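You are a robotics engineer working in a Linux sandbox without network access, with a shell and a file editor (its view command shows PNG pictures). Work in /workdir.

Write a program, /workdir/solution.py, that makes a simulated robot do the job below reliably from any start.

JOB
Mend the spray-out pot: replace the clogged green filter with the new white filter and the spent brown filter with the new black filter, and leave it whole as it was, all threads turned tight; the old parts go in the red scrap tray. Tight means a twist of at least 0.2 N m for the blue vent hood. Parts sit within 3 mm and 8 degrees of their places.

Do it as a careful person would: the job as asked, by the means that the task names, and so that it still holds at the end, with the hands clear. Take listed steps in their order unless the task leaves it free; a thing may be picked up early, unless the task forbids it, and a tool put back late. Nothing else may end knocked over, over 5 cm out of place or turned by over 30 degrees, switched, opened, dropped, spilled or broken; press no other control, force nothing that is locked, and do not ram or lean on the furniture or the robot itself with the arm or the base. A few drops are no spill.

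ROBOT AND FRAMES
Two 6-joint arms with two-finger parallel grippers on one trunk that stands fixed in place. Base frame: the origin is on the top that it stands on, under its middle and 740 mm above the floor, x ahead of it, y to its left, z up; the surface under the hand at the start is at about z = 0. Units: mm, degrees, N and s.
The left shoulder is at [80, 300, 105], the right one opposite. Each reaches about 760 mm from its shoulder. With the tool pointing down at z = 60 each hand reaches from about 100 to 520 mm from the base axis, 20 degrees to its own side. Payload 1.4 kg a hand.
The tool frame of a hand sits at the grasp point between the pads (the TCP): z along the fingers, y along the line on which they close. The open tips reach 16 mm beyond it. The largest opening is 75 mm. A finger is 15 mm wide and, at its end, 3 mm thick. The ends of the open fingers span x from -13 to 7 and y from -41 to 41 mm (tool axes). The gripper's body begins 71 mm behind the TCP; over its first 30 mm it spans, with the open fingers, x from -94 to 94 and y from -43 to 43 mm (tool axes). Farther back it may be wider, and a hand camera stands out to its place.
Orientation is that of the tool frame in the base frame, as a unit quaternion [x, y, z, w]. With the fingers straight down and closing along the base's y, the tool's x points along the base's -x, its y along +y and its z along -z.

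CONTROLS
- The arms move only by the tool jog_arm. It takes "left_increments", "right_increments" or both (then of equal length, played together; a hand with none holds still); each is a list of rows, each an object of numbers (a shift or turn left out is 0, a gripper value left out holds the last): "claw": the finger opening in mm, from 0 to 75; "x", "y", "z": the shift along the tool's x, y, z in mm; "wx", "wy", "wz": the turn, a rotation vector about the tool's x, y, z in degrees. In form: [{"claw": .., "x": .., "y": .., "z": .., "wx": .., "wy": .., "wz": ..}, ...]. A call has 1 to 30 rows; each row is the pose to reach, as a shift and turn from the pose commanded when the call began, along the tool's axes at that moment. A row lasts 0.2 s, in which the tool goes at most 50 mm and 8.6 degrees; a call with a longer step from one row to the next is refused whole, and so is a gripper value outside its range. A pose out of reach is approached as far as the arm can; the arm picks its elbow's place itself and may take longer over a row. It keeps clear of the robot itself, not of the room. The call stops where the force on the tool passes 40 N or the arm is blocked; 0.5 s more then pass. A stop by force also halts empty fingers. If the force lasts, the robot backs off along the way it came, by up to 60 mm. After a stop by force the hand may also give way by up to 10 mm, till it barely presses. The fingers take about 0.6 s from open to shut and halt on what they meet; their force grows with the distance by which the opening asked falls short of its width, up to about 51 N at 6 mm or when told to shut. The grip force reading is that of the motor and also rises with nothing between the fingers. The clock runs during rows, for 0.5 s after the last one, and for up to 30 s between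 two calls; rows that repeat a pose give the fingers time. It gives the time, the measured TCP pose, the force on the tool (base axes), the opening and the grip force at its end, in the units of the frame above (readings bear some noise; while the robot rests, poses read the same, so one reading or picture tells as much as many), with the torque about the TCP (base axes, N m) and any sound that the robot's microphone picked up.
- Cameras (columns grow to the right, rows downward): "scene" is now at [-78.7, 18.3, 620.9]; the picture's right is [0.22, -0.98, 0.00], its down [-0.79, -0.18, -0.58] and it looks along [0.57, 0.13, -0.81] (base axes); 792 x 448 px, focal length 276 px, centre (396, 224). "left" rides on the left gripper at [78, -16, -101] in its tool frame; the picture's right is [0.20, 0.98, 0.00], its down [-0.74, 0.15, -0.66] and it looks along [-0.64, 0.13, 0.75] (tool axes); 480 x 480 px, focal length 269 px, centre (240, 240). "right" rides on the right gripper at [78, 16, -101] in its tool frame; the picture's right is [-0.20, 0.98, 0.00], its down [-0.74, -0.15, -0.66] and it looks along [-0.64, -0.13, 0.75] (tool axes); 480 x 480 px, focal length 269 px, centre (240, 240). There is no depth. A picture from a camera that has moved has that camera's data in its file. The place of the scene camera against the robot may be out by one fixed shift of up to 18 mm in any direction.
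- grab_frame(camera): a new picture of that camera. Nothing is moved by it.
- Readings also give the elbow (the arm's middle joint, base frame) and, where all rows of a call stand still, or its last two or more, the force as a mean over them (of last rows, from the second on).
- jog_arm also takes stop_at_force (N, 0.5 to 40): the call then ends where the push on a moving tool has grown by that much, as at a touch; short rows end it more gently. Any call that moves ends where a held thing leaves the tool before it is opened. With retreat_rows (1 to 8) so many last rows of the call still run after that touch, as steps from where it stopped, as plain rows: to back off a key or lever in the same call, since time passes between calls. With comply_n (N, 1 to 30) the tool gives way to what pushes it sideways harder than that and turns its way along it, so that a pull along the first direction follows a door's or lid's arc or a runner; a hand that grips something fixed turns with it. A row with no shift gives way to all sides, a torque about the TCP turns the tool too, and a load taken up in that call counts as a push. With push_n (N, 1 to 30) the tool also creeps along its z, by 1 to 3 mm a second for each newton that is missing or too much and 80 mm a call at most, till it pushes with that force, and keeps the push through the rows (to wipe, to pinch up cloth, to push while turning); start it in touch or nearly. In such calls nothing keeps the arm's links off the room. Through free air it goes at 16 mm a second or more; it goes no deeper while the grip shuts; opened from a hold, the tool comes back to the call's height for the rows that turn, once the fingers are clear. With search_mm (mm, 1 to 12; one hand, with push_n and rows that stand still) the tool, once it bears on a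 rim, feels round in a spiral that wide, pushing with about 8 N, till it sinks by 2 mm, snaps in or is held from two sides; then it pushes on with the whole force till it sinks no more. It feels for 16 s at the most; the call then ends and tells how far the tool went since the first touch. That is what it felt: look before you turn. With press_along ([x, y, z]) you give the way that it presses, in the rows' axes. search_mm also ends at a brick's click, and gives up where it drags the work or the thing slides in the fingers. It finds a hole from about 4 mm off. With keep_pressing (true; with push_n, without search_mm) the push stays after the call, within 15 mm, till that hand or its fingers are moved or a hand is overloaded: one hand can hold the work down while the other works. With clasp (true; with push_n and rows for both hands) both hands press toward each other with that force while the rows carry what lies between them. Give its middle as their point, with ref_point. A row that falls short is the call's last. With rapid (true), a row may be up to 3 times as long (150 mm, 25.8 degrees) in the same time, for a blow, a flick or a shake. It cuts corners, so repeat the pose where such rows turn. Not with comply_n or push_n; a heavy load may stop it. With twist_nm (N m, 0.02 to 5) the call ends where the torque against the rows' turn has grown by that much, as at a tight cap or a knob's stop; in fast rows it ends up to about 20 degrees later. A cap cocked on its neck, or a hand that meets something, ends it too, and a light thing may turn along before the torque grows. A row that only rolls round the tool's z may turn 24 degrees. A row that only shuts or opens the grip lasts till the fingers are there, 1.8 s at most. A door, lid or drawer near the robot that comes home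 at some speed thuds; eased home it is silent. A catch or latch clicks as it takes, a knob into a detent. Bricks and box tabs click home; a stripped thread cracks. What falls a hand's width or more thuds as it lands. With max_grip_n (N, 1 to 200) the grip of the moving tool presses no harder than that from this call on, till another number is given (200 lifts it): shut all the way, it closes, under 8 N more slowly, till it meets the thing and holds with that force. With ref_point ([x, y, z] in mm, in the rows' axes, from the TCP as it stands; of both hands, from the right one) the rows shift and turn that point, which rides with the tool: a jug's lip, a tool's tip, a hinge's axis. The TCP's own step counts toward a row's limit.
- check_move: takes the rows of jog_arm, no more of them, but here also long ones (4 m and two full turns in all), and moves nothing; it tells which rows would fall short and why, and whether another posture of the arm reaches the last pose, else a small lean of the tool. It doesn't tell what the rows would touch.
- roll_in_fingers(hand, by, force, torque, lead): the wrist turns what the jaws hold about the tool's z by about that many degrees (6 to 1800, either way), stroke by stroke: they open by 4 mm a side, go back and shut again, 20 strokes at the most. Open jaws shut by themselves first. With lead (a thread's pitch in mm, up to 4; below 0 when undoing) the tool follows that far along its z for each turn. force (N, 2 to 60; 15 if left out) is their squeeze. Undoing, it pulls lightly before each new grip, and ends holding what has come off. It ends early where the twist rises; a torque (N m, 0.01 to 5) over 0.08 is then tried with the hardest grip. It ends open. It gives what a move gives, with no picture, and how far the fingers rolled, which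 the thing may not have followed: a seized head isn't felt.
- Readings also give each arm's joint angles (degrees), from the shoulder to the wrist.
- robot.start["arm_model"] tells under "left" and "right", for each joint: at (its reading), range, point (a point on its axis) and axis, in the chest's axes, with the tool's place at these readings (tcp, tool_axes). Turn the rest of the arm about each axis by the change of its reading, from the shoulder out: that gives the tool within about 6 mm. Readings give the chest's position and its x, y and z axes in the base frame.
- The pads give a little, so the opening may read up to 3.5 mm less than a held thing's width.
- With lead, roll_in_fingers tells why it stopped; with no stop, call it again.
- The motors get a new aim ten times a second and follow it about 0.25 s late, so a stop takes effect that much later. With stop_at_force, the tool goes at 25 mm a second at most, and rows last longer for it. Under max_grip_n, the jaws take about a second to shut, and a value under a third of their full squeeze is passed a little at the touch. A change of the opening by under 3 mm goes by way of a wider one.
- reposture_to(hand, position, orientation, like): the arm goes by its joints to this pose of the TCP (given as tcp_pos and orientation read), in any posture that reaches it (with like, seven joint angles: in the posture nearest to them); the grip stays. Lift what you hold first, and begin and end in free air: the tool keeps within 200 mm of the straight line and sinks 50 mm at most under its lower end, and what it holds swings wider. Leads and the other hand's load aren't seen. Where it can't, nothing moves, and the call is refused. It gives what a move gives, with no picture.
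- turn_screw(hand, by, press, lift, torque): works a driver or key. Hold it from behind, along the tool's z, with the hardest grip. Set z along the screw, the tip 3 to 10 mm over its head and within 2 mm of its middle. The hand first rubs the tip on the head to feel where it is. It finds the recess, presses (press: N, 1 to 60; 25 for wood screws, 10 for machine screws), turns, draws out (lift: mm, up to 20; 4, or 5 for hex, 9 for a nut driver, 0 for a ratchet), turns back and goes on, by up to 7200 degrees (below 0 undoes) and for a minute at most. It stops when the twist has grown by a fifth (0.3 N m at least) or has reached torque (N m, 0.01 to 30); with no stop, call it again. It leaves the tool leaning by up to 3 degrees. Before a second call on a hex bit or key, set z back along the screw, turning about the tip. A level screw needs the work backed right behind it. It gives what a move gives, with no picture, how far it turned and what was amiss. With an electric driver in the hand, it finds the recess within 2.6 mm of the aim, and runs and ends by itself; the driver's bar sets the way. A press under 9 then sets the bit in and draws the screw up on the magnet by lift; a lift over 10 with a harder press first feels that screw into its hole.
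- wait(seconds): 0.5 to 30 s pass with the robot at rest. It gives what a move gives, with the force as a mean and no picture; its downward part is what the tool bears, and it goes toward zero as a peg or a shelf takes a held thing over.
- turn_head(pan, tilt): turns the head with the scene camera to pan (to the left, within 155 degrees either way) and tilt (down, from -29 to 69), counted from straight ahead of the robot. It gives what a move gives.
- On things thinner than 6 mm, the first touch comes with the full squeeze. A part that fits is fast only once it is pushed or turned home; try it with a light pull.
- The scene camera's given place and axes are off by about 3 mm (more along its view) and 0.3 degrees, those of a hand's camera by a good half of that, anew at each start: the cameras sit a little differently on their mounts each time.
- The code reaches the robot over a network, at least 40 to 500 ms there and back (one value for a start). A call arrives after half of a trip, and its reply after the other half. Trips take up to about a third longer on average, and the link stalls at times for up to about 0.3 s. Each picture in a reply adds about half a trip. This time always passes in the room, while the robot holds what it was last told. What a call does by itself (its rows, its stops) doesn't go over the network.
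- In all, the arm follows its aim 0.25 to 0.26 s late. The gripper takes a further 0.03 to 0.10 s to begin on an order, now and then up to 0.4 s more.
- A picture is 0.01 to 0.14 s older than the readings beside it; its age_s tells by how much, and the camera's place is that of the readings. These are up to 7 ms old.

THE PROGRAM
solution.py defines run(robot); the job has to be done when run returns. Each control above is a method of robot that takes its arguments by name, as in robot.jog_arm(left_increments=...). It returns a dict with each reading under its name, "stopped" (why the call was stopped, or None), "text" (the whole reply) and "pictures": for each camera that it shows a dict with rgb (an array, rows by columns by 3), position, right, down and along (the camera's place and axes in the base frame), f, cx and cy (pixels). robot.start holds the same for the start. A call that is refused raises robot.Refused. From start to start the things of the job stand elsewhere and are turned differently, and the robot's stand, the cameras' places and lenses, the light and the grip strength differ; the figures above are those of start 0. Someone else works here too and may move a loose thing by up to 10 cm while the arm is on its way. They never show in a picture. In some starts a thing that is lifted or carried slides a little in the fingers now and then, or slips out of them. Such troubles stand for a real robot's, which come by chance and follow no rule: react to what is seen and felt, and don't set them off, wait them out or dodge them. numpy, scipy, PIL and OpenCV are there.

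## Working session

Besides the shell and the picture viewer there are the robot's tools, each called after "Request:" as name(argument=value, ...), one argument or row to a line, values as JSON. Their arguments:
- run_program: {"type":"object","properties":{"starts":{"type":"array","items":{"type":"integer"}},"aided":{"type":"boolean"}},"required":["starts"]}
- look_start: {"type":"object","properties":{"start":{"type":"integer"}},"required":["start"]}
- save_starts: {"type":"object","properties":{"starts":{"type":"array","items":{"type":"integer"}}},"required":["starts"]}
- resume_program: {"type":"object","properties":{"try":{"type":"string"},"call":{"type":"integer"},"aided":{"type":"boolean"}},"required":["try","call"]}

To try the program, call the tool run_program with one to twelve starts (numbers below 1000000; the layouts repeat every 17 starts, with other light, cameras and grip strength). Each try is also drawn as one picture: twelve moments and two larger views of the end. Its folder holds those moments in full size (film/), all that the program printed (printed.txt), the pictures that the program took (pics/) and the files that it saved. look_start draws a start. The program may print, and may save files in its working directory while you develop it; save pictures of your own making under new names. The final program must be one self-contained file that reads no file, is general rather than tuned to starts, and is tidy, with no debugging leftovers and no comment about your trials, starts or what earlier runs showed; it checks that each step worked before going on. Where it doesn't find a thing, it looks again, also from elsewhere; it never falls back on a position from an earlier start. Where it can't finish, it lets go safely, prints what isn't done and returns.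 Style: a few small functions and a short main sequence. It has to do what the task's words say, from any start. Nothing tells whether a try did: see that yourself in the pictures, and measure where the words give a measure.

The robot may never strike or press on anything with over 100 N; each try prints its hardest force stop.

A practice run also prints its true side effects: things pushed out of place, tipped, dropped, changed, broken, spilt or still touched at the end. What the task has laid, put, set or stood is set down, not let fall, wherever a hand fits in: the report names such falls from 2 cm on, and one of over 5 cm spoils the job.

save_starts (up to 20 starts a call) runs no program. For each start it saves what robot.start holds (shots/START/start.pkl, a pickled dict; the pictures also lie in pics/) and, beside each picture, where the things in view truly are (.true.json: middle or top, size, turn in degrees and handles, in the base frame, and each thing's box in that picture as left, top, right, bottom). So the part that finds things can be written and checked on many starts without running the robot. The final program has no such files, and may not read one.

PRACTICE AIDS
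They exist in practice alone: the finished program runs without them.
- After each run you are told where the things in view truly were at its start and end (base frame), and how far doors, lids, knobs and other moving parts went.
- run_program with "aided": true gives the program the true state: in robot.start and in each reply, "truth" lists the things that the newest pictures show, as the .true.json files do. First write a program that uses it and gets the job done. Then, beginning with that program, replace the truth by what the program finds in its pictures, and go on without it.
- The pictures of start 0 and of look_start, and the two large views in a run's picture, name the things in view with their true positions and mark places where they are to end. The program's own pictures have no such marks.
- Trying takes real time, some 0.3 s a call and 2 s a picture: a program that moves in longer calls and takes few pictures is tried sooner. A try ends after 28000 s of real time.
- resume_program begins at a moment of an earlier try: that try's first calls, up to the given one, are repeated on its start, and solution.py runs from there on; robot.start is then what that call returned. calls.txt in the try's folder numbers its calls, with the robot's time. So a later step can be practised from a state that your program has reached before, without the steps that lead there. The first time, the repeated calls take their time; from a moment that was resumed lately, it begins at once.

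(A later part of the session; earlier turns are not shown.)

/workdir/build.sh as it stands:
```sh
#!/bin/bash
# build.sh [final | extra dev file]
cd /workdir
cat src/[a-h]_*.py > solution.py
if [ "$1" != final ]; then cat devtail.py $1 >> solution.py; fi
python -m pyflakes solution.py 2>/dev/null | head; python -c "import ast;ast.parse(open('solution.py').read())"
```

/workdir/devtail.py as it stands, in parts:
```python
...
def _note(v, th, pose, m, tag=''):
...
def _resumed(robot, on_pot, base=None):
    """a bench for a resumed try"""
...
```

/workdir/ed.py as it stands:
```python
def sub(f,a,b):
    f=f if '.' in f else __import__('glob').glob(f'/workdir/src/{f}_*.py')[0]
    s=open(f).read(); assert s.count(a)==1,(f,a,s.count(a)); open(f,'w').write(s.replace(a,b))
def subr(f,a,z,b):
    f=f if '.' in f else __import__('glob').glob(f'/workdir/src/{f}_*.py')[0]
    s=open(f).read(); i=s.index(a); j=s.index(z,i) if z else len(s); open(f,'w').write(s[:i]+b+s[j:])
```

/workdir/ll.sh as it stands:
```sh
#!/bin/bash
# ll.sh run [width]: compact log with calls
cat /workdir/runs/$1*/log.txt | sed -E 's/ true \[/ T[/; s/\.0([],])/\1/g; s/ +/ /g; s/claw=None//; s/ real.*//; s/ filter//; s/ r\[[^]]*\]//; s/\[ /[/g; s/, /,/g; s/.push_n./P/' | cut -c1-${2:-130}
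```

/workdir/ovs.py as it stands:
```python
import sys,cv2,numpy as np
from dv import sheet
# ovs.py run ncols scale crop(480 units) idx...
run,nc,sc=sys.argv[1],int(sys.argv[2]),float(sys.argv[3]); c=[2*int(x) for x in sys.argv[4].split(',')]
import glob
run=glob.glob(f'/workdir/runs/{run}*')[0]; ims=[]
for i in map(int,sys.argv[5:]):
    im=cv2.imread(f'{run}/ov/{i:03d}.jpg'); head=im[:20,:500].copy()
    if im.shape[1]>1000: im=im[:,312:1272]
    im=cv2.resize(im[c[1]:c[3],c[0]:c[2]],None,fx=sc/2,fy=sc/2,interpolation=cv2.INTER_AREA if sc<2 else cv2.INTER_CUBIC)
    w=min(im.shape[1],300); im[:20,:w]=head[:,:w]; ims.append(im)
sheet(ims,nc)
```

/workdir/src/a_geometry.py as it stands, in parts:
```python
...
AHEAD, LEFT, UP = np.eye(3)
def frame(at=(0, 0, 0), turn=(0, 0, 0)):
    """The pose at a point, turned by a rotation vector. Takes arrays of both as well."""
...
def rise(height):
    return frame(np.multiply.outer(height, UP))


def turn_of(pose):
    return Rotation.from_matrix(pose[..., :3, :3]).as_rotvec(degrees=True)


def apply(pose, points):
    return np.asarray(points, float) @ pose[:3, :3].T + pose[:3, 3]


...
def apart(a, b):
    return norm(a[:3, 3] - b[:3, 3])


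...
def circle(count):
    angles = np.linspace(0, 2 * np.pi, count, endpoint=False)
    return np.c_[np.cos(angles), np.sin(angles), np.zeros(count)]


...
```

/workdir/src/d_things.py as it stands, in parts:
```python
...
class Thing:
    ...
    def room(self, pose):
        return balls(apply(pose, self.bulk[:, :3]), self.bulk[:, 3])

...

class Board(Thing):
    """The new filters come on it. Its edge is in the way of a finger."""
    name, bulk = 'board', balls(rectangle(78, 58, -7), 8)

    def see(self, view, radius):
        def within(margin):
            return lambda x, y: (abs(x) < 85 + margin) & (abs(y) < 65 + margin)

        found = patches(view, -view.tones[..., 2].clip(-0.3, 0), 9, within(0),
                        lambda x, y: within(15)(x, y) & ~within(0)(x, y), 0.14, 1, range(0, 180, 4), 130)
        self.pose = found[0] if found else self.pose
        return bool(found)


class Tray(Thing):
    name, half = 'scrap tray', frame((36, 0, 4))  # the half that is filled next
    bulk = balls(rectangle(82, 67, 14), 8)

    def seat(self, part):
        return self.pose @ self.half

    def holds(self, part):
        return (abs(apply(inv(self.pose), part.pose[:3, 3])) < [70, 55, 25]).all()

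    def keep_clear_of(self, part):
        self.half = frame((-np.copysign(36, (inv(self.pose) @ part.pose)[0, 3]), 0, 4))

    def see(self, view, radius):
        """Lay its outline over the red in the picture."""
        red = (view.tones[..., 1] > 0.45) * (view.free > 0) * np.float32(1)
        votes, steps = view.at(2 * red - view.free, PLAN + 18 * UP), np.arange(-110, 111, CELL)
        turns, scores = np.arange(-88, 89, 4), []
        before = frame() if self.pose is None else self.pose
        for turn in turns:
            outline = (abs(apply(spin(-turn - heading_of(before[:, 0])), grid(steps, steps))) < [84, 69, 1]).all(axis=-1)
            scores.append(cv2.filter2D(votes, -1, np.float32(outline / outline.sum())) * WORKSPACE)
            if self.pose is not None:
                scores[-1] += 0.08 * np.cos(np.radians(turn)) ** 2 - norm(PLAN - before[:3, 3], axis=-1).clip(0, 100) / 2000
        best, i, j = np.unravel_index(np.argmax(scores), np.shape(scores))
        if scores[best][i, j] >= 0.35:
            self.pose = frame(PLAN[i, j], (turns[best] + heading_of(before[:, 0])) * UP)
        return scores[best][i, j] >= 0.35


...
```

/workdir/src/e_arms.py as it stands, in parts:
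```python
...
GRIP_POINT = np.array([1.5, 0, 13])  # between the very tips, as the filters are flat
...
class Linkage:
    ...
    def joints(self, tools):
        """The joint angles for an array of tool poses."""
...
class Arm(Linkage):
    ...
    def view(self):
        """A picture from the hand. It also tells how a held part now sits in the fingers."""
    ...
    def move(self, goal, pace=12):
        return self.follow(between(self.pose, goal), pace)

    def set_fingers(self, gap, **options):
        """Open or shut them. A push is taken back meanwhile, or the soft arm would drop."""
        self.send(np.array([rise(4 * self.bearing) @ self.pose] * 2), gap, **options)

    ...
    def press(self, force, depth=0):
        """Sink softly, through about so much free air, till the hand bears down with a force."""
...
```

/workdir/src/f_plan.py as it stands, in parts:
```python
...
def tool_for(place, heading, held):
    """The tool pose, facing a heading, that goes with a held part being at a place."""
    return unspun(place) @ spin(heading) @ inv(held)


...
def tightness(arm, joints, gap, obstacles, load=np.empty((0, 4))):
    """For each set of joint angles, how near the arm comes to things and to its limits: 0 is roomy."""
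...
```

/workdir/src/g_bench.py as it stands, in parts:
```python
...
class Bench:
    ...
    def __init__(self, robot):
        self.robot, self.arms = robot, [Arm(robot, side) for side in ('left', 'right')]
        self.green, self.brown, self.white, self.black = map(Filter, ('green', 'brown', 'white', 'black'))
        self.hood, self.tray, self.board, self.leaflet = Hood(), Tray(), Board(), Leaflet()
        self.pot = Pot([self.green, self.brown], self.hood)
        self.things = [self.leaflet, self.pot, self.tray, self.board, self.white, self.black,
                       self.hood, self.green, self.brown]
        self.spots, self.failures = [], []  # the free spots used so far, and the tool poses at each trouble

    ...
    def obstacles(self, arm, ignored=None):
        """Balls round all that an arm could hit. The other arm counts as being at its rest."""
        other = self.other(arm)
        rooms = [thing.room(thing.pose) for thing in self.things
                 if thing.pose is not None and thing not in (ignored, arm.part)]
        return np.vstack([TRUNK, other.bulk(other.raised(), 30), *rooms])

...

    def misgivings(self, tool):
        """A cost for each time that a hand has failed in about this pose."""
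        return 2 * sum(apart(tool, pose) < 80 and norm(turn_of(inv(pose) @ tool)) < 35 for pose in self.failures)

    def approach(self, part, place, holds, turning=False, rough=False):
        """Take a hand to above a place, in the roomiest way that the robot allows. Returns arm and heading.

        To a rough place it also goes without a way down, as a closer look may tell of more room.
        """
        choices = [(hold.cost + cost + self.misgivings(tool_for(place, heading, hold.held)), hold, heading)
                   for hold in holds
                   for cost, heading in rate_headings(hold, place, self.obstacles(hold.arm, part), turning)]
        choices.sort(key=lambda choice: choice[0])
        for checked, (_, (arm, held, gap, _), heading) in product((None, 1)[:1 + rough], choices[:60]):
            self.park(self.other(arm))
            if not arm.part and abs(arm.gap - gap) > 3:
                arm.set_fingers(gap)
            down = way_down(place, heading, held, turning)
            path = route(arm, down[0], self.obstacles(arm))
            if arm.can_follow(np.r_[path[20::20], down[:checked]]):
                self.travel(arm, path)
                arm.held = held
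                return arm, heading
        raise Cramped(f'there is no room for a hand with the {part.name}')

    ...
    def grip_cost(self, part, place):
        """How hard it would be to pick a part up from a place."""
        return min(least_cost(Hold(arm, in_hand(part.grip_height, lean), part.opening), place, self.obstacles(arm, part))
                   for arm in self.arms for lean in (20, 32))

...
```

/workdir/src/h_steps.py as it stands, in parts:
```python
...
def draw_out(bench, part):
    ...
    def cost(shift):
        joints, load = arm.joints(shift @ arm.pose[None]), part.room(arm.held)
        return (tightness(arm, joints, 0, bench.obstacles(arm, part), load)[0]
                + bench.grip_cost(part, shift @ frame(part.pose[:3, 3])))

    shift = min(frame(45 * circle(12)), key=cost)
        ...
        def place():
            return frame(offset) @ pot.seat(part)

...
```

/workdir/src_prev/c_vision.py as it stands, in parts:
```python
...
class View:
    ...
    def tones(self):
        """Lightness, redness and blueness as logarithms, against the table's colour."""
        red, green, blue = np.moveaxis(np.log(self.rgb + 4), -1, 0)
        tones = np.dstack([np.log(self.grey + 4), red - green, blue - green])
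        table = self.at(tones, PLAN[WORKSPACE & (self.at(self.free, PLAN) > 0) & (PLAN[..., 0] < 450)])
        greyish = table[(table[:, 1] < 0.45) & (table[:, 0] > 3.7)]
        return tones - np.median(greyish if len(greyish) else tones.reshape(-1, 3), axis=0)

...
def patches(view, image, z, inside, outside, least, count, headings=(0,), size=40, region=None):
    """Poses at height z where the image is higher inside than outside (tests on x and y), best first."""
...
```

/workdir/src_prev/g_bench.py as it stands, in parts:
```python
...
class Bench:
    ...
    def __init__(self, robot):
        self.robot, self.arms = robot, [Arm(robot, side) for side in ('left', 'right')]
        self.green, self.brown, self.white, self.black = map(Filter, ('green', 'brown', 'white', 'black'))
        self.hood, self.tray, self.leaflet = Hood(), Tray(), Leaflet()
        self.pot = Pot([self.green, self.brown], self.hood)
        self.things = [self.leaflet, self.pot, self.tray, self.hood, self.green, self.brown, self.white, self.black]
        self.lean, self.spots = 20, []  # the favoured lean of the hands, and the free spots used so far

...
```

```bash
cd /workdir; ./ll.sh 034_start594 170 | awk '/bring \[.black/{f=1} f' | grep -v "^ check" | head -90
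```

```text
== bring ['black','pot'] #166
== pick_up ['black'] #166
 #167 t363 r n7  p[270.4 -298.7 211.7] e[0.4 1.3 1.7] F[2.7,-0.6,2.6] T[0.06,0.04,0.03] g55.1 
 #168 t364 l n2 claw=64 p[270.5 299.7 209.7] e[1.9 0.1 -0.6] F[-1.8,0.2,-1.5] T[0.02,-0.07,0.02] g64.0 
 #173 t370 l n14  p[144.5 219. 82.2] e[1.1 1.4 -0.5] F[1.4,0,0.1] T[0.06,-0.06,-0.03] g64.0 
 approach left lean -24 side 0 heading 40 rel 90 to [135.6 210.3 4.4]
 v42 #174 black m=0.57 [122.8 202.7 4.9] t[-10.1 7.8] h-1 tones [-60. -6. 10.] rim 22
== draw_out ['black'] #174
 #175 t375 l n2 claw=0 p[144.1 218.4 82.1] e[-0.4 -0.6 -0.1] F[-2.3,0.4,0] T[0.02,-0.04,-0.01] g0.0 
 #177 t380 l n19  p[124.2 199.5 96.6] e[0.8 -2.2 1.7] F[0.9,0.8,0.7] T[-0.03,0.03,-0.04] g0.0 
 approach left lean 15 side 30 heading -12 rel 45 to [122.8 202.7 4.9]
 v43 #178 black m=0.77 [123. 209.2 4.6] t[-8.3 13.2] h-1 tones [-121. 1. 6.] rim -43
 #180 t387 l n4  p[125.6 209.5 50.3] e[-0.6 2.2 -2.1] F[-0.3,0.1,1.1] T[0.1,-0.05,0.03] g0.0 
 v44 #181 black m=0.76 [122.6 207.9 5.2] t[-8.6 13.6] h-1 tones [-132. 1. 6.] rim -42
 #182 t389 l n1  p[125.6 206. 52.3] e[-0.3 -0.2 -0.7] F[0.5,1.1,-0.8] T[0.02,-0.02,-0.01] g0.0 
 v45 #183 black m=0.78 [123. 207.3 5.5] t[-8.8 13.4] h-1 tones [-131. 0. 6.] rim -40
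 #184 t390 l n2  p[126.3 206.5 37.7] e[-0.7 0.4 1.5] F[-0.8,-0.3,1.8] T[0.06,-0.03,0.01] g0.0 
 #185 t393 l n7  {P: 3} p[125.9 206.7 29.5] e[-0.4 0.2 -8.2] F[-0.7,-0.3,2.6] T[0.03,-0.01,0.01] g0.0 
 #187 t400 l n16  {P: 3} p[106. 186.6 27.9] e[2.6 18.9 -1.6] F[-0.3,-5.8,19] T[-0.1,-0.16,0.02] g0.0 fell short
 STOP fell short None
 #188 t403 l n9  p[106.4 183.6 87.4] e[0.4 -3. -7. ] F[-1.1,0.3,-2.2] T[-0.02,-0.03,-0.02] g0.0 
 #189 t409 l n2 claw=64 p[105.7 183.5 87.9] e[-0.7 -0.1 0.5] F[-0.7,-0.5,-0.5] T[0.02,0,-0.01] g8.1 
 #191 t415 l n21  p[102.4 163.2 88. ] e[0.6 -2.1 1.3] F[0.2,-1.2,1.3] T[-0.02,0.02,0.08] g8.1 
 approach left lean -24 side 0 heading -118 rel -45 to [100.5 168.3 5.5]
 v46 #192 NO black m=0.31 None 
 v47 #193 NO black m=0.31 None 
 v48 #194 NO black m=0.24 None 
 #195 t441 l n23  p[270.2 299.6 210.3] e[0.2 -0.4 0.3] F[-1.5,-0.4,-4.2] T[0,-0.04,0.01] g8.5 
 v49 #196 NO black m=0.23 None 
 v50 #197 NO black m=0.00 None 
 #198 t453 l n7  p[241.4 195.3 209.1] e[-0.5 0.3 -0.9] F[0.7,-0.2,1.7] T[0.02,0.06,-0.03] g8.9 
 v51 #199 NO black m=0.24 None 
 v52 #200 NO black m=0.13 None 
 #201 t466 l n6  p[149.6 109.2 210.3] e[0.9 -0.5 0.3] F[0.5,0,-0.6] T[0,0.02,0.03] g8.9 
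 v53 #202 NO black m=0.21 None 
 v54 #203 NO black m=0.18 None 
 #204 t482 l n13  p[268.8 299.4 211.8] e[-1.2 -0.6 1.8] F[-0.8,0.7,2] T[-0.01,0.05,-0.07] g8.9 
 v55 #205 NO black m=0.22 None 
 v56 #206 NO black m=0.33 None 
 #207 t492 r n5  p[242. -196.5 211.2] e[0.2 -1.5 1.2] F[0.5,0.5,0.8] T[-0.01,-0.01,0.03] g55.1 
 v57 #208 NO black m=0.19 None 
 v58 #209 NO black m=0.31 None 
 #210 t503 r n6  p[149.6 -110.2 210. ] e[0.9 -0.5 0. ] F[0.9,0.2,-0.7] T[0.02,0,0.02] g55.1 
 v59 #211 NO black m=0.30 None 
 v60 #212 NO black m=0.36 None 
 #213 t520 r n11  p[269.8 -298.1 208.3] e[-0.2 1.9 -1.7] F[0.2,-0.3,1.7] T[0.03,0.04,0.05] g55.1 
!!! the black is nowhere to be seen
== free_hands [] #213
== bring ['black','pot'] #213
 #214 t522 r n2 claw=64 p[270. -298.3 208. ] e[0.2 -0.3 -0.3] F[-1,-0.6,-0.9] T[-0.03,0.02,0.03] g64.4 
 #216 t524 r n7  p[249.6 -131.9 205.2] e[0.4 -1.3 1. ] F[-1.7,-2.3,-3] T[0.06,0.03,-0.03] g64.4 
 approach right lean 20 side 0 heading 42 rel 0 to [251.6 -128.5 122.5]
 v61 #217 held black m=0.28 [246.5 -132.4 114.1] t[1.2 -0.6] h-69 tones [-15. 1. 1.] rim -56
 v62 #218 NO black m=0.46 None 
 v63 #219 NO black m=0.25 None 
 #220 t540 r n7  p[271. -298.1 210.6] e[1. 1.9 0.5] F[1.2,-0.6,2.9] T[0.02,0.08,-0.01] g64.4 
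 v64 #221 NO black m=0.17 None 
 v65 #222 NO black m=-1.00 None 
 #223 t547 l n7  p[243.1 194.9 209.4] e[1.2 -0.1 -0.6] F[2.3,0.3,2.5] T[0.02,0.1,0.02] g9.2 
 v66 #224 NO black m=0.25 None 
 v67 #225 NO black m=0.13 None 
 #226 t556 l n6  p[150.3 108.3 209.7] e[1.6 -1.4 -0.3] F[0.6,0,1.6] T[-0.02,0.01,-0.01] g9.2 
 v68 #227 NO black m=0.22 None 
 v69 #228 NO black m=0.18 None 
 #229 t570 l n13  p[266.7 301.7 209.1] e[-3.3 1.7 -0.9] F[1.7,0.1,2.2] T[0.01,0.05,0.05] g9.6 
 v70 #230 NO black m=0.22 None 
 v71 #231 NO black m=0.16 None 
 #232 t582 r n5  p[244. -195.7 210.1] e[2.1 -0.7 0.1] F[-1.1,-1.1,-3.6] T[0.03,-0.03,-0.03] g64.4 
 v72 #233 NO black m=0.23 None 
 v73 #234 NO black m=0.01 None 
 #235 t594 r n7  p[150.8 -109.8 210.8] e[2.1 -0.1 0.8] F[-0.2,0.6,1.5] T[0.03,-0.05,-0.06] g64.4 
 TEXT heard: thud
 v74 #236 NO black m=0.30 None 
 v75 #237 NO black m=0.38 None 
 #238 t606 r n11  p[268.5 -299.6 209.1] e[-1.5 0.4 -0.9] F[-1.7,-1.6,-2.6] T[-0.01,-0.05,0.05] g64.4 
!!! the black is nowhere to be seen
== free_hands [] #238
== bring ['black','pot'] #238
 #240 t609 r n7  p[250.8 -132.5 204.1] e[1.6 -1.9 -0. ] F[-2,-1.3,-2.4] T[0.01,-0.05,-0.05] g64.4 
 approach right lean 20 side 0 heading 42 rel 0 to [251.6 -128.5 122.5]
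 v76 #241 held black m=0.29 [246.7 -132.4 113.7] t[0.8 -0.7] h-69 tones [-15. 1. 1.] rim -62
 v77 #242 NO black m=0.36 None 
 v78 #243 NO black m=0.24 None 
 #244 t624 r n7  p[269.4 -298.3 210.4] e[-0.6 1.7 0.4] F[-0.4,0.2,-2.4] T[-0.05,-0.03,0] g64.4 
 v79 #245 NO black m=0.31 None 
 v80 #246 NO black m=-1.00 None 
 #247 t631 l n7  p[242.7 195. 210. ] e[0.8 0. -0. ] F[0.3,0.8,3.1] T[-0.01,0.04,-0.1] g64.4 
 v81 #248 NO black m=0.23 None 
 v82 #249 NO black m=0.12 None 
 #250 t638 l n6  p[149. 109. 209.6] e[0.3 -0.7 -0.4] F[-0.2,-0.4,-0.6] T[-0.04,-0.01,0] g64.4 
```

View /workdir/runs/034_start594/film.png

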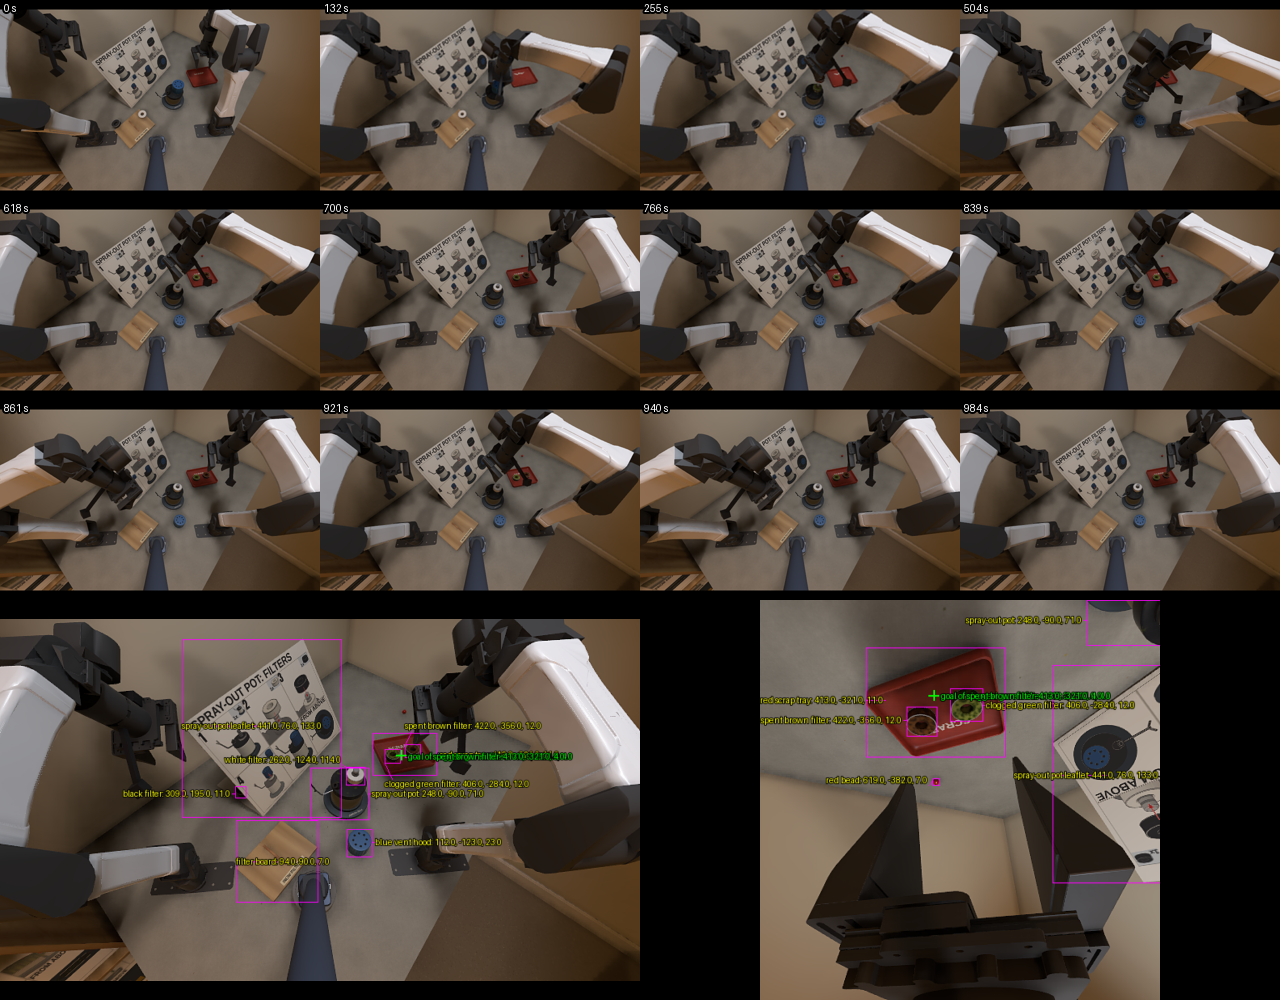

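```bash
cd /workdir; python ovs.py 034_start594 3 0.45 0,0,960,960 45 46 50; for s in 543 560; do echo $s; ./ll.sh 034_start$s 150 | awk '/bring \[.black/{f=1} /put_on_post/{if(f)exit} f' | grep -v "^ check" | head -48; done
```

```text
543
== bring ['black','pot'] #167
== pick_up ['black'] #167
 #168 t332 r n10  p[270. -298.5 210.8] e[-0.1 1.5 0.8] F[0.8,0.5,0.5] T[0.01,0.01,0.03] g55.2 
 #169 t333 l n2 claw=64 p[270.7 299.7 210.3] e[1.9 0.1 -0.7] F[-1,0.5,-1.7] T[0,-0.02,-0.02] g64.0 
 #171 t337 l n13  p[144.2 216.2 84.6] e[0.6 0.4 -0.6] F[1.4,0.8,0.9] T[0.04,-0.04,-0.06] g64.0 
 approach left lean -16 side 0 heading 40 rel 90 to [136.8 209.4 5.8]
 v42 #172 NO black m=0.06 None 
 v43 #173 NO black m=0.07 None 
 v44 #174 black m=0.58 [136.6 209.4 5.8] t[-10. 9.8] h-2 tones [-88. 0. 7.] rim -27
 #176 t354 l n1  p[142.9 216.3 84.2] e[-0.7 0.5 -0.9] F[-1.6,-1.1,0.3] T[0.07,-0.06,0] g64.0 
 approach left lean -16 side 0 heading 40 rel 90 to [136.6 209.4 5.8]
 v45 #177 NO black m=0.08 None 
 v46 #178 NO black m=0.07 None 
 v47 #179 black m=0.58 [135.5 208.1 8.8] t[-11.7 10.6] h-3 tones [-89. 1. 8.] rim -26
 #181 t372 l n16  p[232.9 278.1 216.8] e[1.3 0.3 1.4] F[0.2,0.2,1.9] T[-0.02,-0.07,0.04] g64.0 
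 #182 t375 l n15  p[139. 206.7 89.4] e[-1.1 1.3 -0.1] F[0.1,0.2,1.4] T[0,-0.07,0.03] g64.0 
 approach left lean -24 side 0 heading -81 rel -30 to [135.5 208.1 8.8]
 v48 #183 black m=0.54 [124.4 203.5 6.3] t[-11.1 10.2] h-3 tones [-109. 5. 2.] rim -20
== draw_out ['black'] #184
 #185 t380 l n2 claw=0 p[138.8 206.8 88.9] e[-0.2 0.1 -0.5] F[0.2,1.5,-1] T[0.03,-0.04,0.02] g0.0 
 #187 t386 l n22  p[124.7 201.8 96.9] e[-1.5 -1.1 0.6] F[1.2,0.2,1.1] T[-0.01,0.04,-0.03] g0.0 
 approach left lean 15 side 30 heading -11 rel 45 to [124.4 203.5 6.3]
 v49 #188 black m=0.75 [122.2 208.4 4.8] t[-8.6 13.2] h-3 tones [-170. 3. -2.] rim -76
 #190 t391 l n4  p[126. 208.1 53.2] e[0.5 1.5 0.6] F[-0.8,0.1,-0.2] T[0.01,-0.01,0.03] g0.0 
 v50 #191 black m=0.73 [122.7 207.7 5.4] t[-8.6 13.3] h-3 tones [-183. 5. 0.] rim -81
 #192 t392 l n2  p[126.6 206.7 35.2] e[-0.1 0.4 -0.9] F[-0.6,-0.7,2.1] T[0.04,-0.02,0.02] g0.0 
 #193 t394 l n7  {P: 3} p[125.2 207.5 28.2] e[-1.4 0.8 -7. ] F[0.2,-0.4,2.1] T[0.02,-0.03,0.03] g0.0 
 #195 t402 l n16  {P: 3} p[107. 188.3 27.9] e[4.3 19.8 -0.3] F[0.6,-5,20.4] T[-0.13,-0.19,-0.09] g0.0 fell short
 STOP fell short None
 #196 t404 l n9  p[108.1 184.2 87.2] e[1.1 -4.1 -7.4] F[-0.4,-0.1,-1.9] T[-0.07,-0.03,-0.04] g0.0 
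 #197 t406 l n2 claw=64 p[108. 184.3 87.8] e[-0.1 0.1 0.6] F[-0.9,-0.8,-0.7] T[0,0,0.02] g63.8 
 #199 t411 l n21  p[103.6 164.9 87.4] e[0.6 -0.1 1.1] F[-0.4,0.4,0.9] T[0,-0.04,0.04] g63.8 
 approach left lean -24 side 0 heading -103 rel -30 to [100.2 168.7 5.4]
 v51 #200 black m=0.70 [182.7 166. -3.5] t[-0.2 2.6] h-0 tones [-51. -0. 9.] rim 37
 #202 t424 l n26  p[177.2 163.8 76.4] e[-0.9 -1.1 -1.1] F[-0.8,0.7,-0.3] T[-0.02,0,-0.05] g63.8 
 approach left lean 32 side 0 heading 12 rel 60 to [182.7 166. -3.5]
 v52 #203 black m=0.70 [182.8 175. -1. ] t[0.7 1.7] h-0 tones [-169. 6. 2.] rim -59
 #205 t429 l n4  p[176.6 175.9 38.7] e[-1.3 2.3 0.7] F[0.5,0.5,2.3] T[0.02,0.08,0] g63.8 
 v53 #206 black m=0.68 [181.7 173.5 -0.9] t[1. 1.7] h-0 tones [-169. 9. 2.] rim -65
 #207 t431 l n2  p[176.6 171.9 17.9] e[-0.2 -0. -0.2] F[0.1,0,1.5] T[0.01,0.09,-0.02] g63.8 
 v54 #208 black m=0.60 [182.1 173.2 -0.7] t[1.2 1.6] h-0 tones [-195. 8. 4.] rim -75
 #209 t434 l n2 claw=0 {'max_grip_n': 15} p[177.8 172.5 17.4] e[1.2 0.6 -0.5] F[-0.4,0.6,1] T[0.02,-0.07,-0.03] g42.7 
 held black at [-0.4 0. -0.7] lean 32.0 side -0.0
 #210 t436 l n8  p[177.8 171.7 78.7] e[0. -0.8 -1.3] F[1.1,-0.4,-2.6] T[-0.03,0.01,-0.03] g42.7 
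== put_down ['pot'] #210
 #212 t441 l n19  p[249.3 -124.9 203.8] e[-0.1 0.1 2.1] F[-2,6.1,-3.5] T[-0.06,-0.02,-0.05] g42.5 
 approach left lean 32 side -0 heading -51 rel 15 to [252.9 -129.3 121.7]
 v55 #213 held black m=0.58 [253. -129.4 186.4] t[0.1 0.4] h-51 tones [-226. 4. 3.] rim -126
560
== bring ['black','pot'] #167
== pick_up ['black'] #167
== draw_out ['black'] #167
 #168 t358 r n8  p[269.3 -300.1 210.6] e[-0.7 -0.1 0.6] F[1.4,-0.2,0.9] T[0,0.07,0] g54.7 
 #169 t360 l n2 claw=0 p[270.6 298.9 211.1] e[-1.2 -0. -1.4] F[-0.1,0.3,-0.2] T[-0.02,0.03,-0.01] g0.0 
 #171 t366 l n23  p[119.9 213.8 98. ] e[-2.7 1.6 -0.7] F[-0.1,0.1,2.1] T[0.04,0.06,-0.01] g0.0 
 approach left lean 15 side 30 heading -9 rel 45 to [121.5 214.3 8.8]
 v42 #172 black m=0.75 [121.2 208.3 4.9] t[-8.5 13.8] h-1 tones [-144. 3. 5.] rim -61
 #174 t371 l n6  p[122.9 204.9 93.2] e[0.4 0.7 -0.3] F[-0.1,3.2,-0.7] T[-0.01,0.05,0.07] g0.0 
 approach left lean 0 side 45 heading -41 rel 15 to [121.2 208.3 4.9]
 v43 #175 black m=0.75 [122.1 209.2 7. ] t[-7.7 14.3] h-1 tones [-132. 3. 7.] rim -54
 #177 t376 l n4  p[125.4 204.7 55.2] e[1.8 -0.1 1.8] F[0,-0.7,1.5] T[0.04,-0.02,0.02] g0.0 
 v44 #178 black m=0.76 [123.6 208.8 7. ] t[-7.6 14.1] h-1 tones [-136. 1. 7.] rim -51
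 #179 t377 l n2  p[124.7 204.3 34.4] e[-1.1 -0.5 -1.9] F[-0.3,0.3,0.2] T[-0.02,0.02,-0.01] g0.0 
 #180 t380 l n7  {P: 3} p[124.6 206. 31.9] e[-0.1 1.7 -2.5] F[0.2,1.3,0.8] T[-0.07,0.02,0.02] g0.0 
 #181 t381 l n6  {P: 3} p[125. 205.9 32.1] e[0.4 -0.1 0.2] F[0.3,1.7,1] T[0.01,0.02,0.06] g0.0 
 #182 t386 l n15  {P: 3} p[159.9 190.2 27.7] e[-4.1 6.8 -4.4] F[-2.7,2.4,6.4] T[-0.1,-0.01,0.08] g0.0 
 #183 t388 l n9  p[162.3 184. 89.2] e[2.4 -6.2 -6.2] F[-0.1,0.9,-2.9] T[-0.05,-0.03,0.02] g0.0 
 #184 t390 l n2 claw=64 p[162.4 183.4 90.1] e[0.1 -0.6 0.9] F[1,-1.6,0.9] T[0.02,-0.01,-0.03] g63.7 
 #187 t397 l n24  p[164.3 185.9 88.7] e[1.4 -0.7 -0. ] F[0.8,-2,0.9] T[-0.04,0.02,0.05] g63.7 
 approach left lean -16 side 0 heading -153 rel -105 to [162.6 186.3 7. ]
 v45 #188 black m=0.67 [165.4 185.3 -1.4] t[-0.3 0.3] h-0 tones [-144. 2. 4.] rim -46
 #190 t408 l n29  p[157.2 185.1 79.6] e[-2. 1.1 0.5] F[0.2,-1,2] T[0,0.03,-0.01] g63.7 
 approach left lean 36 side 0 heading 13 rel 60 to [165.4 185.3 -1.4]
 v46 #191 black m=0.72 [162.4 193.4 -0.8] t[1.3 1.9] h-0 tones [-129. 1. 8.] rim -27
 #193 t413 l n4  p[158.8 192.4 38.4] e[2. 0.9 0.6] F[-2.2,1.6,-0.2] T[0.03,-0.02,0.03] g63.7 
 v47 #194 black m=0.68 [162.9 192.7 -1.1] t[1.4 1.9] h-0 tones [-134. 2. 6.] rim -36
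 #195 t415 l n2  p[157.6 191.7 18.2] e[0.4 0.9 0.7] F[-0.1,0.2,1.9] T[0.02,0,-0.01] g63.7 
 v48 #196 black m=0.59 [162.3 191.5 -0.8] t[1.6 1.9] h-0 tones [-176. 1. 3.] rim -63
 #197 t418 l n2 claw=0 {'max_grip_n': 15} p[156.7 191.4 17.2] e[-0.9 -0.3 -1. ] F[-0.1,0,-0.2] T[-0.01,-0.02,0.02] g44.2 
 held black at [-0.3 0. -0.4] lean 36.0 side -0.0
 #198 t420 l n8  p[156.9 191.4 78.5] e[0.2 -0. -1.3] F[-0.2,-0.2,-2.1] T[-0.02,-0.03,0] g44.2 
== put_down ['pot'] #198
 #200 t425 l n19  p[248.2 -123.2 202.2] e[-0.3 -0.6 0.3] F[-2.6,5.6,-3.8] T[-0.02,0,-0.08] g44.2 
 approach left lean 36 side -0 heading -51 rel 15 to [252.5 -127.5 122.1]
 v49 #201 held black m=0.63 [252. -126.7 184.9] t[0.7 0.7] h-51 tones [-188. 5. 5.] rim -121
 held black at [0.3 0.8 -1.6] lean 36.6 side 0.1
 v49 #201 pot m=0.61 [269.7 -126. 110.6] t[-0.1 -1.9] h-69 
 slack left [0. 0.2 0.3 0.3 1.2 -0.7] pot [262.9 -126.1 106. ] t[0. -0.3] h-69
```

View /workdir/pics/z.png

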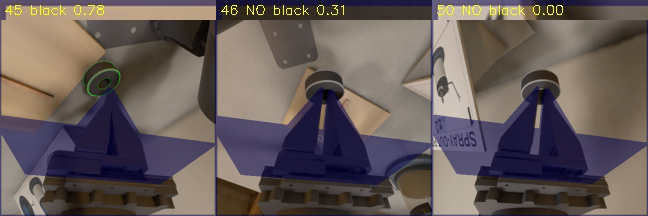

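```bash
cd /workdir; python - <<'E'
from ed import *
subr('d','class Board(Thing):','class Tray','''class Board(Thing):
    """The new filters come on it. Its edge is in the way of a finger or a sliding part."""
    name = 'board'

    def covers(self, points):
        """From 0 if all the points are well clear of it to 1 if one lies over it."""
        if self.pose is None:
            return 0
        outside = (abs(apply(inv(self.pose), points)) - [85, 65, 30]).max(axis=-1)
        return np.clip(1 - outside.min() / 15, 0, 1)

    def see(self, view, radius):
        def within(margin):
            return lambda x, y: (abs(x) < 85 + margin) & (abs(y) < 65 + margin)

        found = patches(view, -view.tones[..., 2].clip(-0.3, 0), 9, within(0),
                        lambda x, y: within(15)(x, y) & ~within(0)(x, y), 0.14, 1, range(0, 180, 4), 130)
        self.pose = found[0] if found else self.pose
        return bool(found)


''')
sub('g','''        self.things = [self.leaflet, self.pot, self.tray, self.board, self.white, self.black,
                       self.hood, self.green, self.brown]
''','''        self.things = [self.leaflet, self.pot, self.tray, self.hood, self.green, self.brown, self.white, self.black]
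''')
subr('g','    def misgivings(','    def approach','''    def misgivings(self, hold, place, heading):
        """Costs for a finger that would land on the board's edge, and for each failure in about this pose."""
        tool = tool_for(place, heading, hold.held)
        tips = apply(tool, GRIP_POINT + np.outer((-1, 1), LEFT) * hold.gap / 2)
        edge = max(self.board.covers(tips) - self.board.covers(place[:3, 3]), 0)
        return 2 * (edge + sum(apart(tool, pose) < 80 and norm(turn_of(inv(pose) @ tool)) < 35 for pose in self.failures))

''')
sub('g','''        choices = [(hold.cost + cost + self.misgivings(tool_for(place, heading, hold.held)), hold, heading)
                   for hold in holds
''','''        choices = [(hold.cost + cost + self.misgivings(hold, place, heading), hold, heading) for hold in holds
''')
sub('h','''        joints, load = arm.joints(shift @ arm.pose[None]), part.room(arm.held)
        return (tightness(arm, joints, 0, bench.obstacles(arm, part), load)[0]
                + bench.grip_cost(part, shift @ frame(part.pose[:3, 3])))
''','''        joints, place = arm.joints(shift @ arm.pose[None]), shift @ frame(part.pose[:3, 3])
        return (tightness(arm, joints, 0, bench.obstacles(arm, part), part.room(arm.held))[0]
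                + bench.grip_cost(part, place) + 4 * bench.board.covers(apply(place, 15 * circle(8))))
''')
E
cat > exp12.py <<'E'
def dev_run(robot):
    b=_resumed(robot,['white'],base=16)
    a=b.arms[0]
    a.move(rise(14)@a.pose,4)
    a.view()
    a.set_fingers(64,max_grip_n=200)
    a.view()
    for k in range(4):
        if a.gap>40: break
        a.set_fingers(0); a.set_fingers(64); a.view()
    a.move(rise(50)@a.pose,8)
    _note(a.view(), b.black, None, 0)
E
./build.sh exp12.py; cat runs/034_start594/calls.txt | sed -n 183,191p | cut -c1-150
```

```text
183 389.0 s grab_frame
184 390.5 s jog_arm
185 392.6 s jog_arm
186 397.1 s jog_arm
187 400.2 s jog_arm
188 402.8 s jog_arm
189 409.2 s jog_arm
190 409.9 s check_move
191 414.9 s jog_arm
```

Request:
resume_program(
  try="034_start594",
  call=187,
)

```text
start 594: the program ran to its end; ended at 420 s after 14 calls; force stops 0; side effects: none; picture: runs/035_start594/film.png
truly, at the start (base frame, mm): spray-out pot middle [248.0, -90.0, 71.0], turned -68.0 degrees; white filter middle [168.0, 70.0, 17.0], turned 128.0 degrees; black filter middle [127.0, 208.0, 13.0], turned -162.0 degrees; blue vent hood middle [262.0, -125.0, 121.0], turned -68.0 degrees; scrap tray top [413.0, -321.0, 4.0], turned -81.0 degrees; red scrap tray middle [413.0, -321.0, 11.0], turned -81.0 degrees; red bead middle [619.0, -382.0, 7.0], turned -44.0 degrees; spray-out pot leaflet middle [441.0, 76.0, 133.0], turned -39.0 degrees; filter board middle [103.0, 110.0, 7.0], turned -48.0 degrees
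truly, at the end (base frame, mm): spray-out pot middle [248.0, -90.0, 71.0], turned -67.0 degrees; white filter middle [262.0, -124.0, 114.0], turned 111.0 degrees; black filter middle [107.0, 183.0, 13.0], turned -154.0 degrees; blue vent hood middle [112.0, -123.0, 23.0], turned 66.0 degrees; clogged green filter middle [406.0, -284.0, 12.0], turned -155.0 degrees; spent brown filter middle [422.0, -356.0, 12.0], turned -136.0 degrees; scrap tray top [413.0, -321.0, 4.0], turned -81.0 degrees; filter board middle [94.0, 89.0, 7.0], turned -42.0 degrees; red scrap tray middle [413.0, -321.0, 11.0], turned -81.0 degrees; spray-out pot leaflet middle [441.0, 76.0, 133.0], turned -39.0 degrees; red bead middle [619.0, -382.0, 7.0], turned -44.0 degrees
```

```bash
cd /workdir; ./ll.sh 035 170
```

```text
 #5 t404 l n4  p[107.5 181.5 35.1] e[1.5 -5.1 -6.9] F[-0.2,-0.2,-2.3] T[-0.03,-0.03,-0.02] g0.0 
 #7 t411 l n2 claw=64 {'max_grip_n': 200} p[106.4 182.2 36.6] e[-1.1 0.7 1.5] F[0.4,0.3,1] T[-0.09,0.01,0.01] g4.1 
 #9 t412 l n2 claw=0 p[106.2 182.4 36.7] e[-0.2 0.2 0.1] F[0.4,0.6,0.5] T[0.03,0.02,0.01] g0.0 
 #11 t417 l n2 claw=64 p[111.8 204.9 49.1] e[5.6 22.5 12.4] F[0.4,-1.4,2.3] T[-0.03,0.02,-0.02] g64.0 fell short
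 STOP fell short None
 #13 t420 l n7  p[111.9 201.4 96.1] e[0.1 -3.5 -3. ] F[1.1,1.3,-1.6] T[-0.01,-0.01,-0.05] g64.4 
 v7 #14 black m=0.00 None 
end
```

```bash
cd /workdir; cat > exp12.py <<'E'
def dev_run(robot):
    b=_resumed(robot,['white'],base=16)
    a=b.arms[0]
    a.move(rise(25)@a.pose,5)
    _note(a.view(), b.black, None, 0)
    for gap in (20,0):
        a.set_fingers(gap)
        _note(a.view(), b.black, None, 0)
    a.move(rise(40)@a.pose,8)
    a.set_fingers(64)
    _note(a.view(), b.black, None, 0)
E
./build.sh exp12.py
```

```text
(no output)
```

Request:
resume_program(
  try="034_start594",
  call=187,
)

```text
start 594: the program ran to its end; ended at 421 s after 13 calls; force stops 0; side effects: pot carbon is still touched; picture: runs/036_start594/film.png
truly, at the start (base frame, mm): spray-out pot middle [248.0, -90.0, 71.0], turned -68.0 degrees; white filter middle [168.0, 70.0, 17.0], turned 128.0 degrees; black filter middle [127.0, 208.0, 13.0], turned -162.0 degrees; blue vent hood middle [262.0, -125.0, 121.0], turned -68.0 degrees; scrap tray top [413.0, -321.0, 4.0], turned -81.0 degrees; red scrap tray middle [413.0, -321.0, 11.0], turned -81.0 degrees; red bead middle [619.0, -382.0, 7.0], turned -44.0 degrees; spray-out pot leaflet middle [441.0, 76.0, 133.0], turned -39.0 degrees; filter board middle [103.0, 110.0, 7.0], turned -48.0 degrees
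truly, at the end (base frame, mm): spray-out pot middle [248.0, -90.0, 71.0], turned -67.0 degrees; white filter middle [262.0, -124.0, 114.0], turned 111.0 degrees; black filter middle [109.0, 187.0, 67.0], turned -151.0 degrees; blue vent hood middle [112.0, -123.0, 23.0], turned 66.0 degrees; clogged green filter middle [406.0, -284.0, 12.0], turned -155.0 degrees; spent brown filter middle [422.0, -356.0, 12.0], turned -136.0 degrees; scrap tray top [413.0, -321.0, 4.0], turned -81.0 degrees; filter board middle [94.0, 90.0, 7.0], turned -42.0 degrees; red scrap tray middle [413.0, -321.0, 11.0], turned -81.0 degrees; spray-out pot leaflet middle [441.0, 76.0, 133.0], turned -39.0 degrees; red bead middle [619.0, -382.0, 7.0], turned -44.0 degrees
```

```bash
cd /workdir; ./ll.sh 036 170; python ovs.py 036 4 0.4 0,0,960,960 3 4 5 6
```

```text
 #5 t404 l n5  p[107.7 182. 46.5] e[1.7 -4.6 -6.5] F[0.4,-0.1,-1.9] T[-0.03,-0.06,-0.02] g0.0 
 v4 #6 black m=0.00 None 
 #7 t411 l n2 claw=20 p[107.6 181.1 46.7] e[-0.1 -0.9 0.2] F[0.7,0.5,-0.9] T[-0.01,-0.02,-0.04] g7.8 
 v5 #8 black m=0.00 None 
 #9 t413 l n2 claw=0 p[107.7 181.1 47. ] e[0.1 0. 0.3] F[-0.4,-1.3,-0.1] T[-0.05,-0.08,-0.01] g0.0 
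 v6 #10 black m=0.00 None 
 #11 t415 l n6  p[106.8 180.3 86.8] e[-0.9 -0.8 -0.2] F[0.3,-0.3,-1.5] T[-0.03,-0.03,-0.02] g0.0 
 #12 t421 l n2 claw=64 p[105.4 180.8 87.1] e[-1.4 0.5 0.3] F[-0.8,0.7,0.2] T[0.04,-0.04,0.03] g7.8 
 v7 #13 black m=0.00 None 
end[ WARN:0@0.012] global loadsave.cpp:275 findDecoder imread_('/workdir/runs/036_start594/ov/003.jpg'): can't open/read file: check file path/integrity
Traceback (most recent call last):
  File "/workdir/ovs.py", line 8, in <module>
    im=cv2.imread(f'{run}/ov/{i:03d}.jpg'); head=im[:20,:500].copy()
                                                 ~~^^^^^^^^^^
TypeError: 'NoneType' object is not subscriptable
```

View /workdir/pics/z.png

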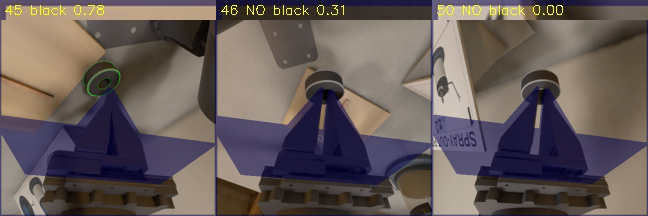

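```bash
cd /workdir; cat > exp12.py <<'E'
def dev_run(robot):
    b=_resumed(robot,['white'],base=16)
    a=b.arms[0]
    # carry it, hanging, to the bare table
    a.move(rise(35)@a.pose,5)
    a.move(frame((65,-10,0))@a.pose,8)
    for k in range(4):
        a.set_fingers(30)
        if a.gap>25: break
        a.set_fingers(0)
        a.press(3,40)
        a.set_fingers(30,max_grip_n=200)
        a.move(rise(35)@a.pose,5)
        _note(a.view(), b.black, None, 0)
    _note(a.view(), b.black, None, 0)
E
./build.sh exp12.py
```

```text
(no output)
```

Request:
resume_program(
  try="034_start594",
  call=187,
)

```text
start 594: the program ran to its end; ended at 429 s after 15 calls; force stops 0; side effects: none; picture: runs/037_start594/film.png
truly, at the start (base frame, mm): spray-out pot middle [248.0, -90.0, 71.0], turned -68.0 degrees; white filter middle [168.0, 70.0, 17.0], turned 128.0 degrees; black filter middle [127.0, 208.0, 13.0], turned -162.0 degrees; blue vent hood middle [262.0, -125.0, 121.0], turned -68.0 degrees; scrap tray top [413.0, -321.0, 4.0], turned -81.0 degrees; red scrap tray middle [413.0, -321.0, 11.0], turned -81.0 degrees; red bead middle [619.0, -382.0, 7.0], turned -44.0 degrees; spray-out pot leaflet middle [441.0, 76.0, 133.0], turned -39.0 degrees; filter board middle [103.0, 110.0, 7.0], turned -48.0 degrees
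truly, at the end (base frame, mm): spray-out pot middle [248.0, -90.0, 71.0], turned -67.0 degrees; white filter middle [262.0, -124.0, 114.0], turned 111.0 degrees; black filter middle [178.0, 181.0, 8.0], turned -159.0 degrees; blue vent hood middle [112.0, -123.0, 23.0], turned 66.0 degrees; clogged green filter middle [406.0, -284.0, 12.0], turned -155.0 degrees; spent brown filter middle [422.0, -356.0, 12.0], turned -136.0 degrees; scrap tray top [413.0, -321.0, 4.0], turned -81.0 degrees; filter board middle [94.0, 90.0, 7.0], turned -42.0 degrees; red scrap tray middle [413.0, -321.0, 11.0], turned -81.0 degrees; spray-out pot leaflet middle [441.0, 76.0, 133.0], turned -39.0 degrees; red bead middle [619.0, -382.0, 7.0], turned -44.0 degrees
```

```bash
cd /workdir; ./ll.sh 037 170
```

```text
 #5 t405 l n7  p[107.1 182.2 56.5] e[1.1 -4.4 -6.5] F[0.4,0.1,-1.7] T[-0.03,-0.06,-0.02] g0.0 
 #6 t408 l n9  p[169.8 173.4 58. ] e[-2.3 1.2 1.5] F[-0.9,1.4,-0.9] T[-0.02,0.02,0.04] g0.0 
 #7 t413 l n2 claw=30 p[170.3 173.4 58. ] e[0.5 0. 0. ] F[-0.6,0.6,-0.5] T[0.01,0.04,0.01] g7.8 
 #8 t415 l n2 claw=0 p[170.5 173.7 57.8] e[0.2 0.3 -0.2] F[-1.3,0.8,-0.6] T[-0.01,0.04,0.01] g0.0 
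 #9 t420 l n23  {P: 3} p[170.2 173.7 32.7] e[-0.3 0. -25.1] F[0.3,0,4.9] T[-0.05,-0.01,0.01] g0.0 
 #10 t423 l n11  {P: 3} p[170.6 174. 32.6] e[0.4 0.3 -0.1] F[-0.7,0.6,5] T[-0.07,0.03,0.05] g0.0 
 #11 t424 l n2 claw=30 {'max_grip_n': 200} p[171.5 183.2 38.9] e[0.9 9.2 2.3] F[0.7,1,2.4] T[0.04,0.02,-0.03] g30.0 
 #12 t427 l n8  p[172.7 175.4 68.7] e[1.2 -7.8 -5.2] F[0.2,-0.6,-1.3] T[0,-0.06,0.01] g30.0 
 v4 #13 black m=0.00 None 
 #14 t428 l n2 claw=30 p[172.6 175.3 68.7] e[-0.1 -0.1 -0. ] F[-0.2,-0.7,0.3] T[0,-0.04,-0.01] g30.0 
 v5 #15 black m=0.00 None 
end
```

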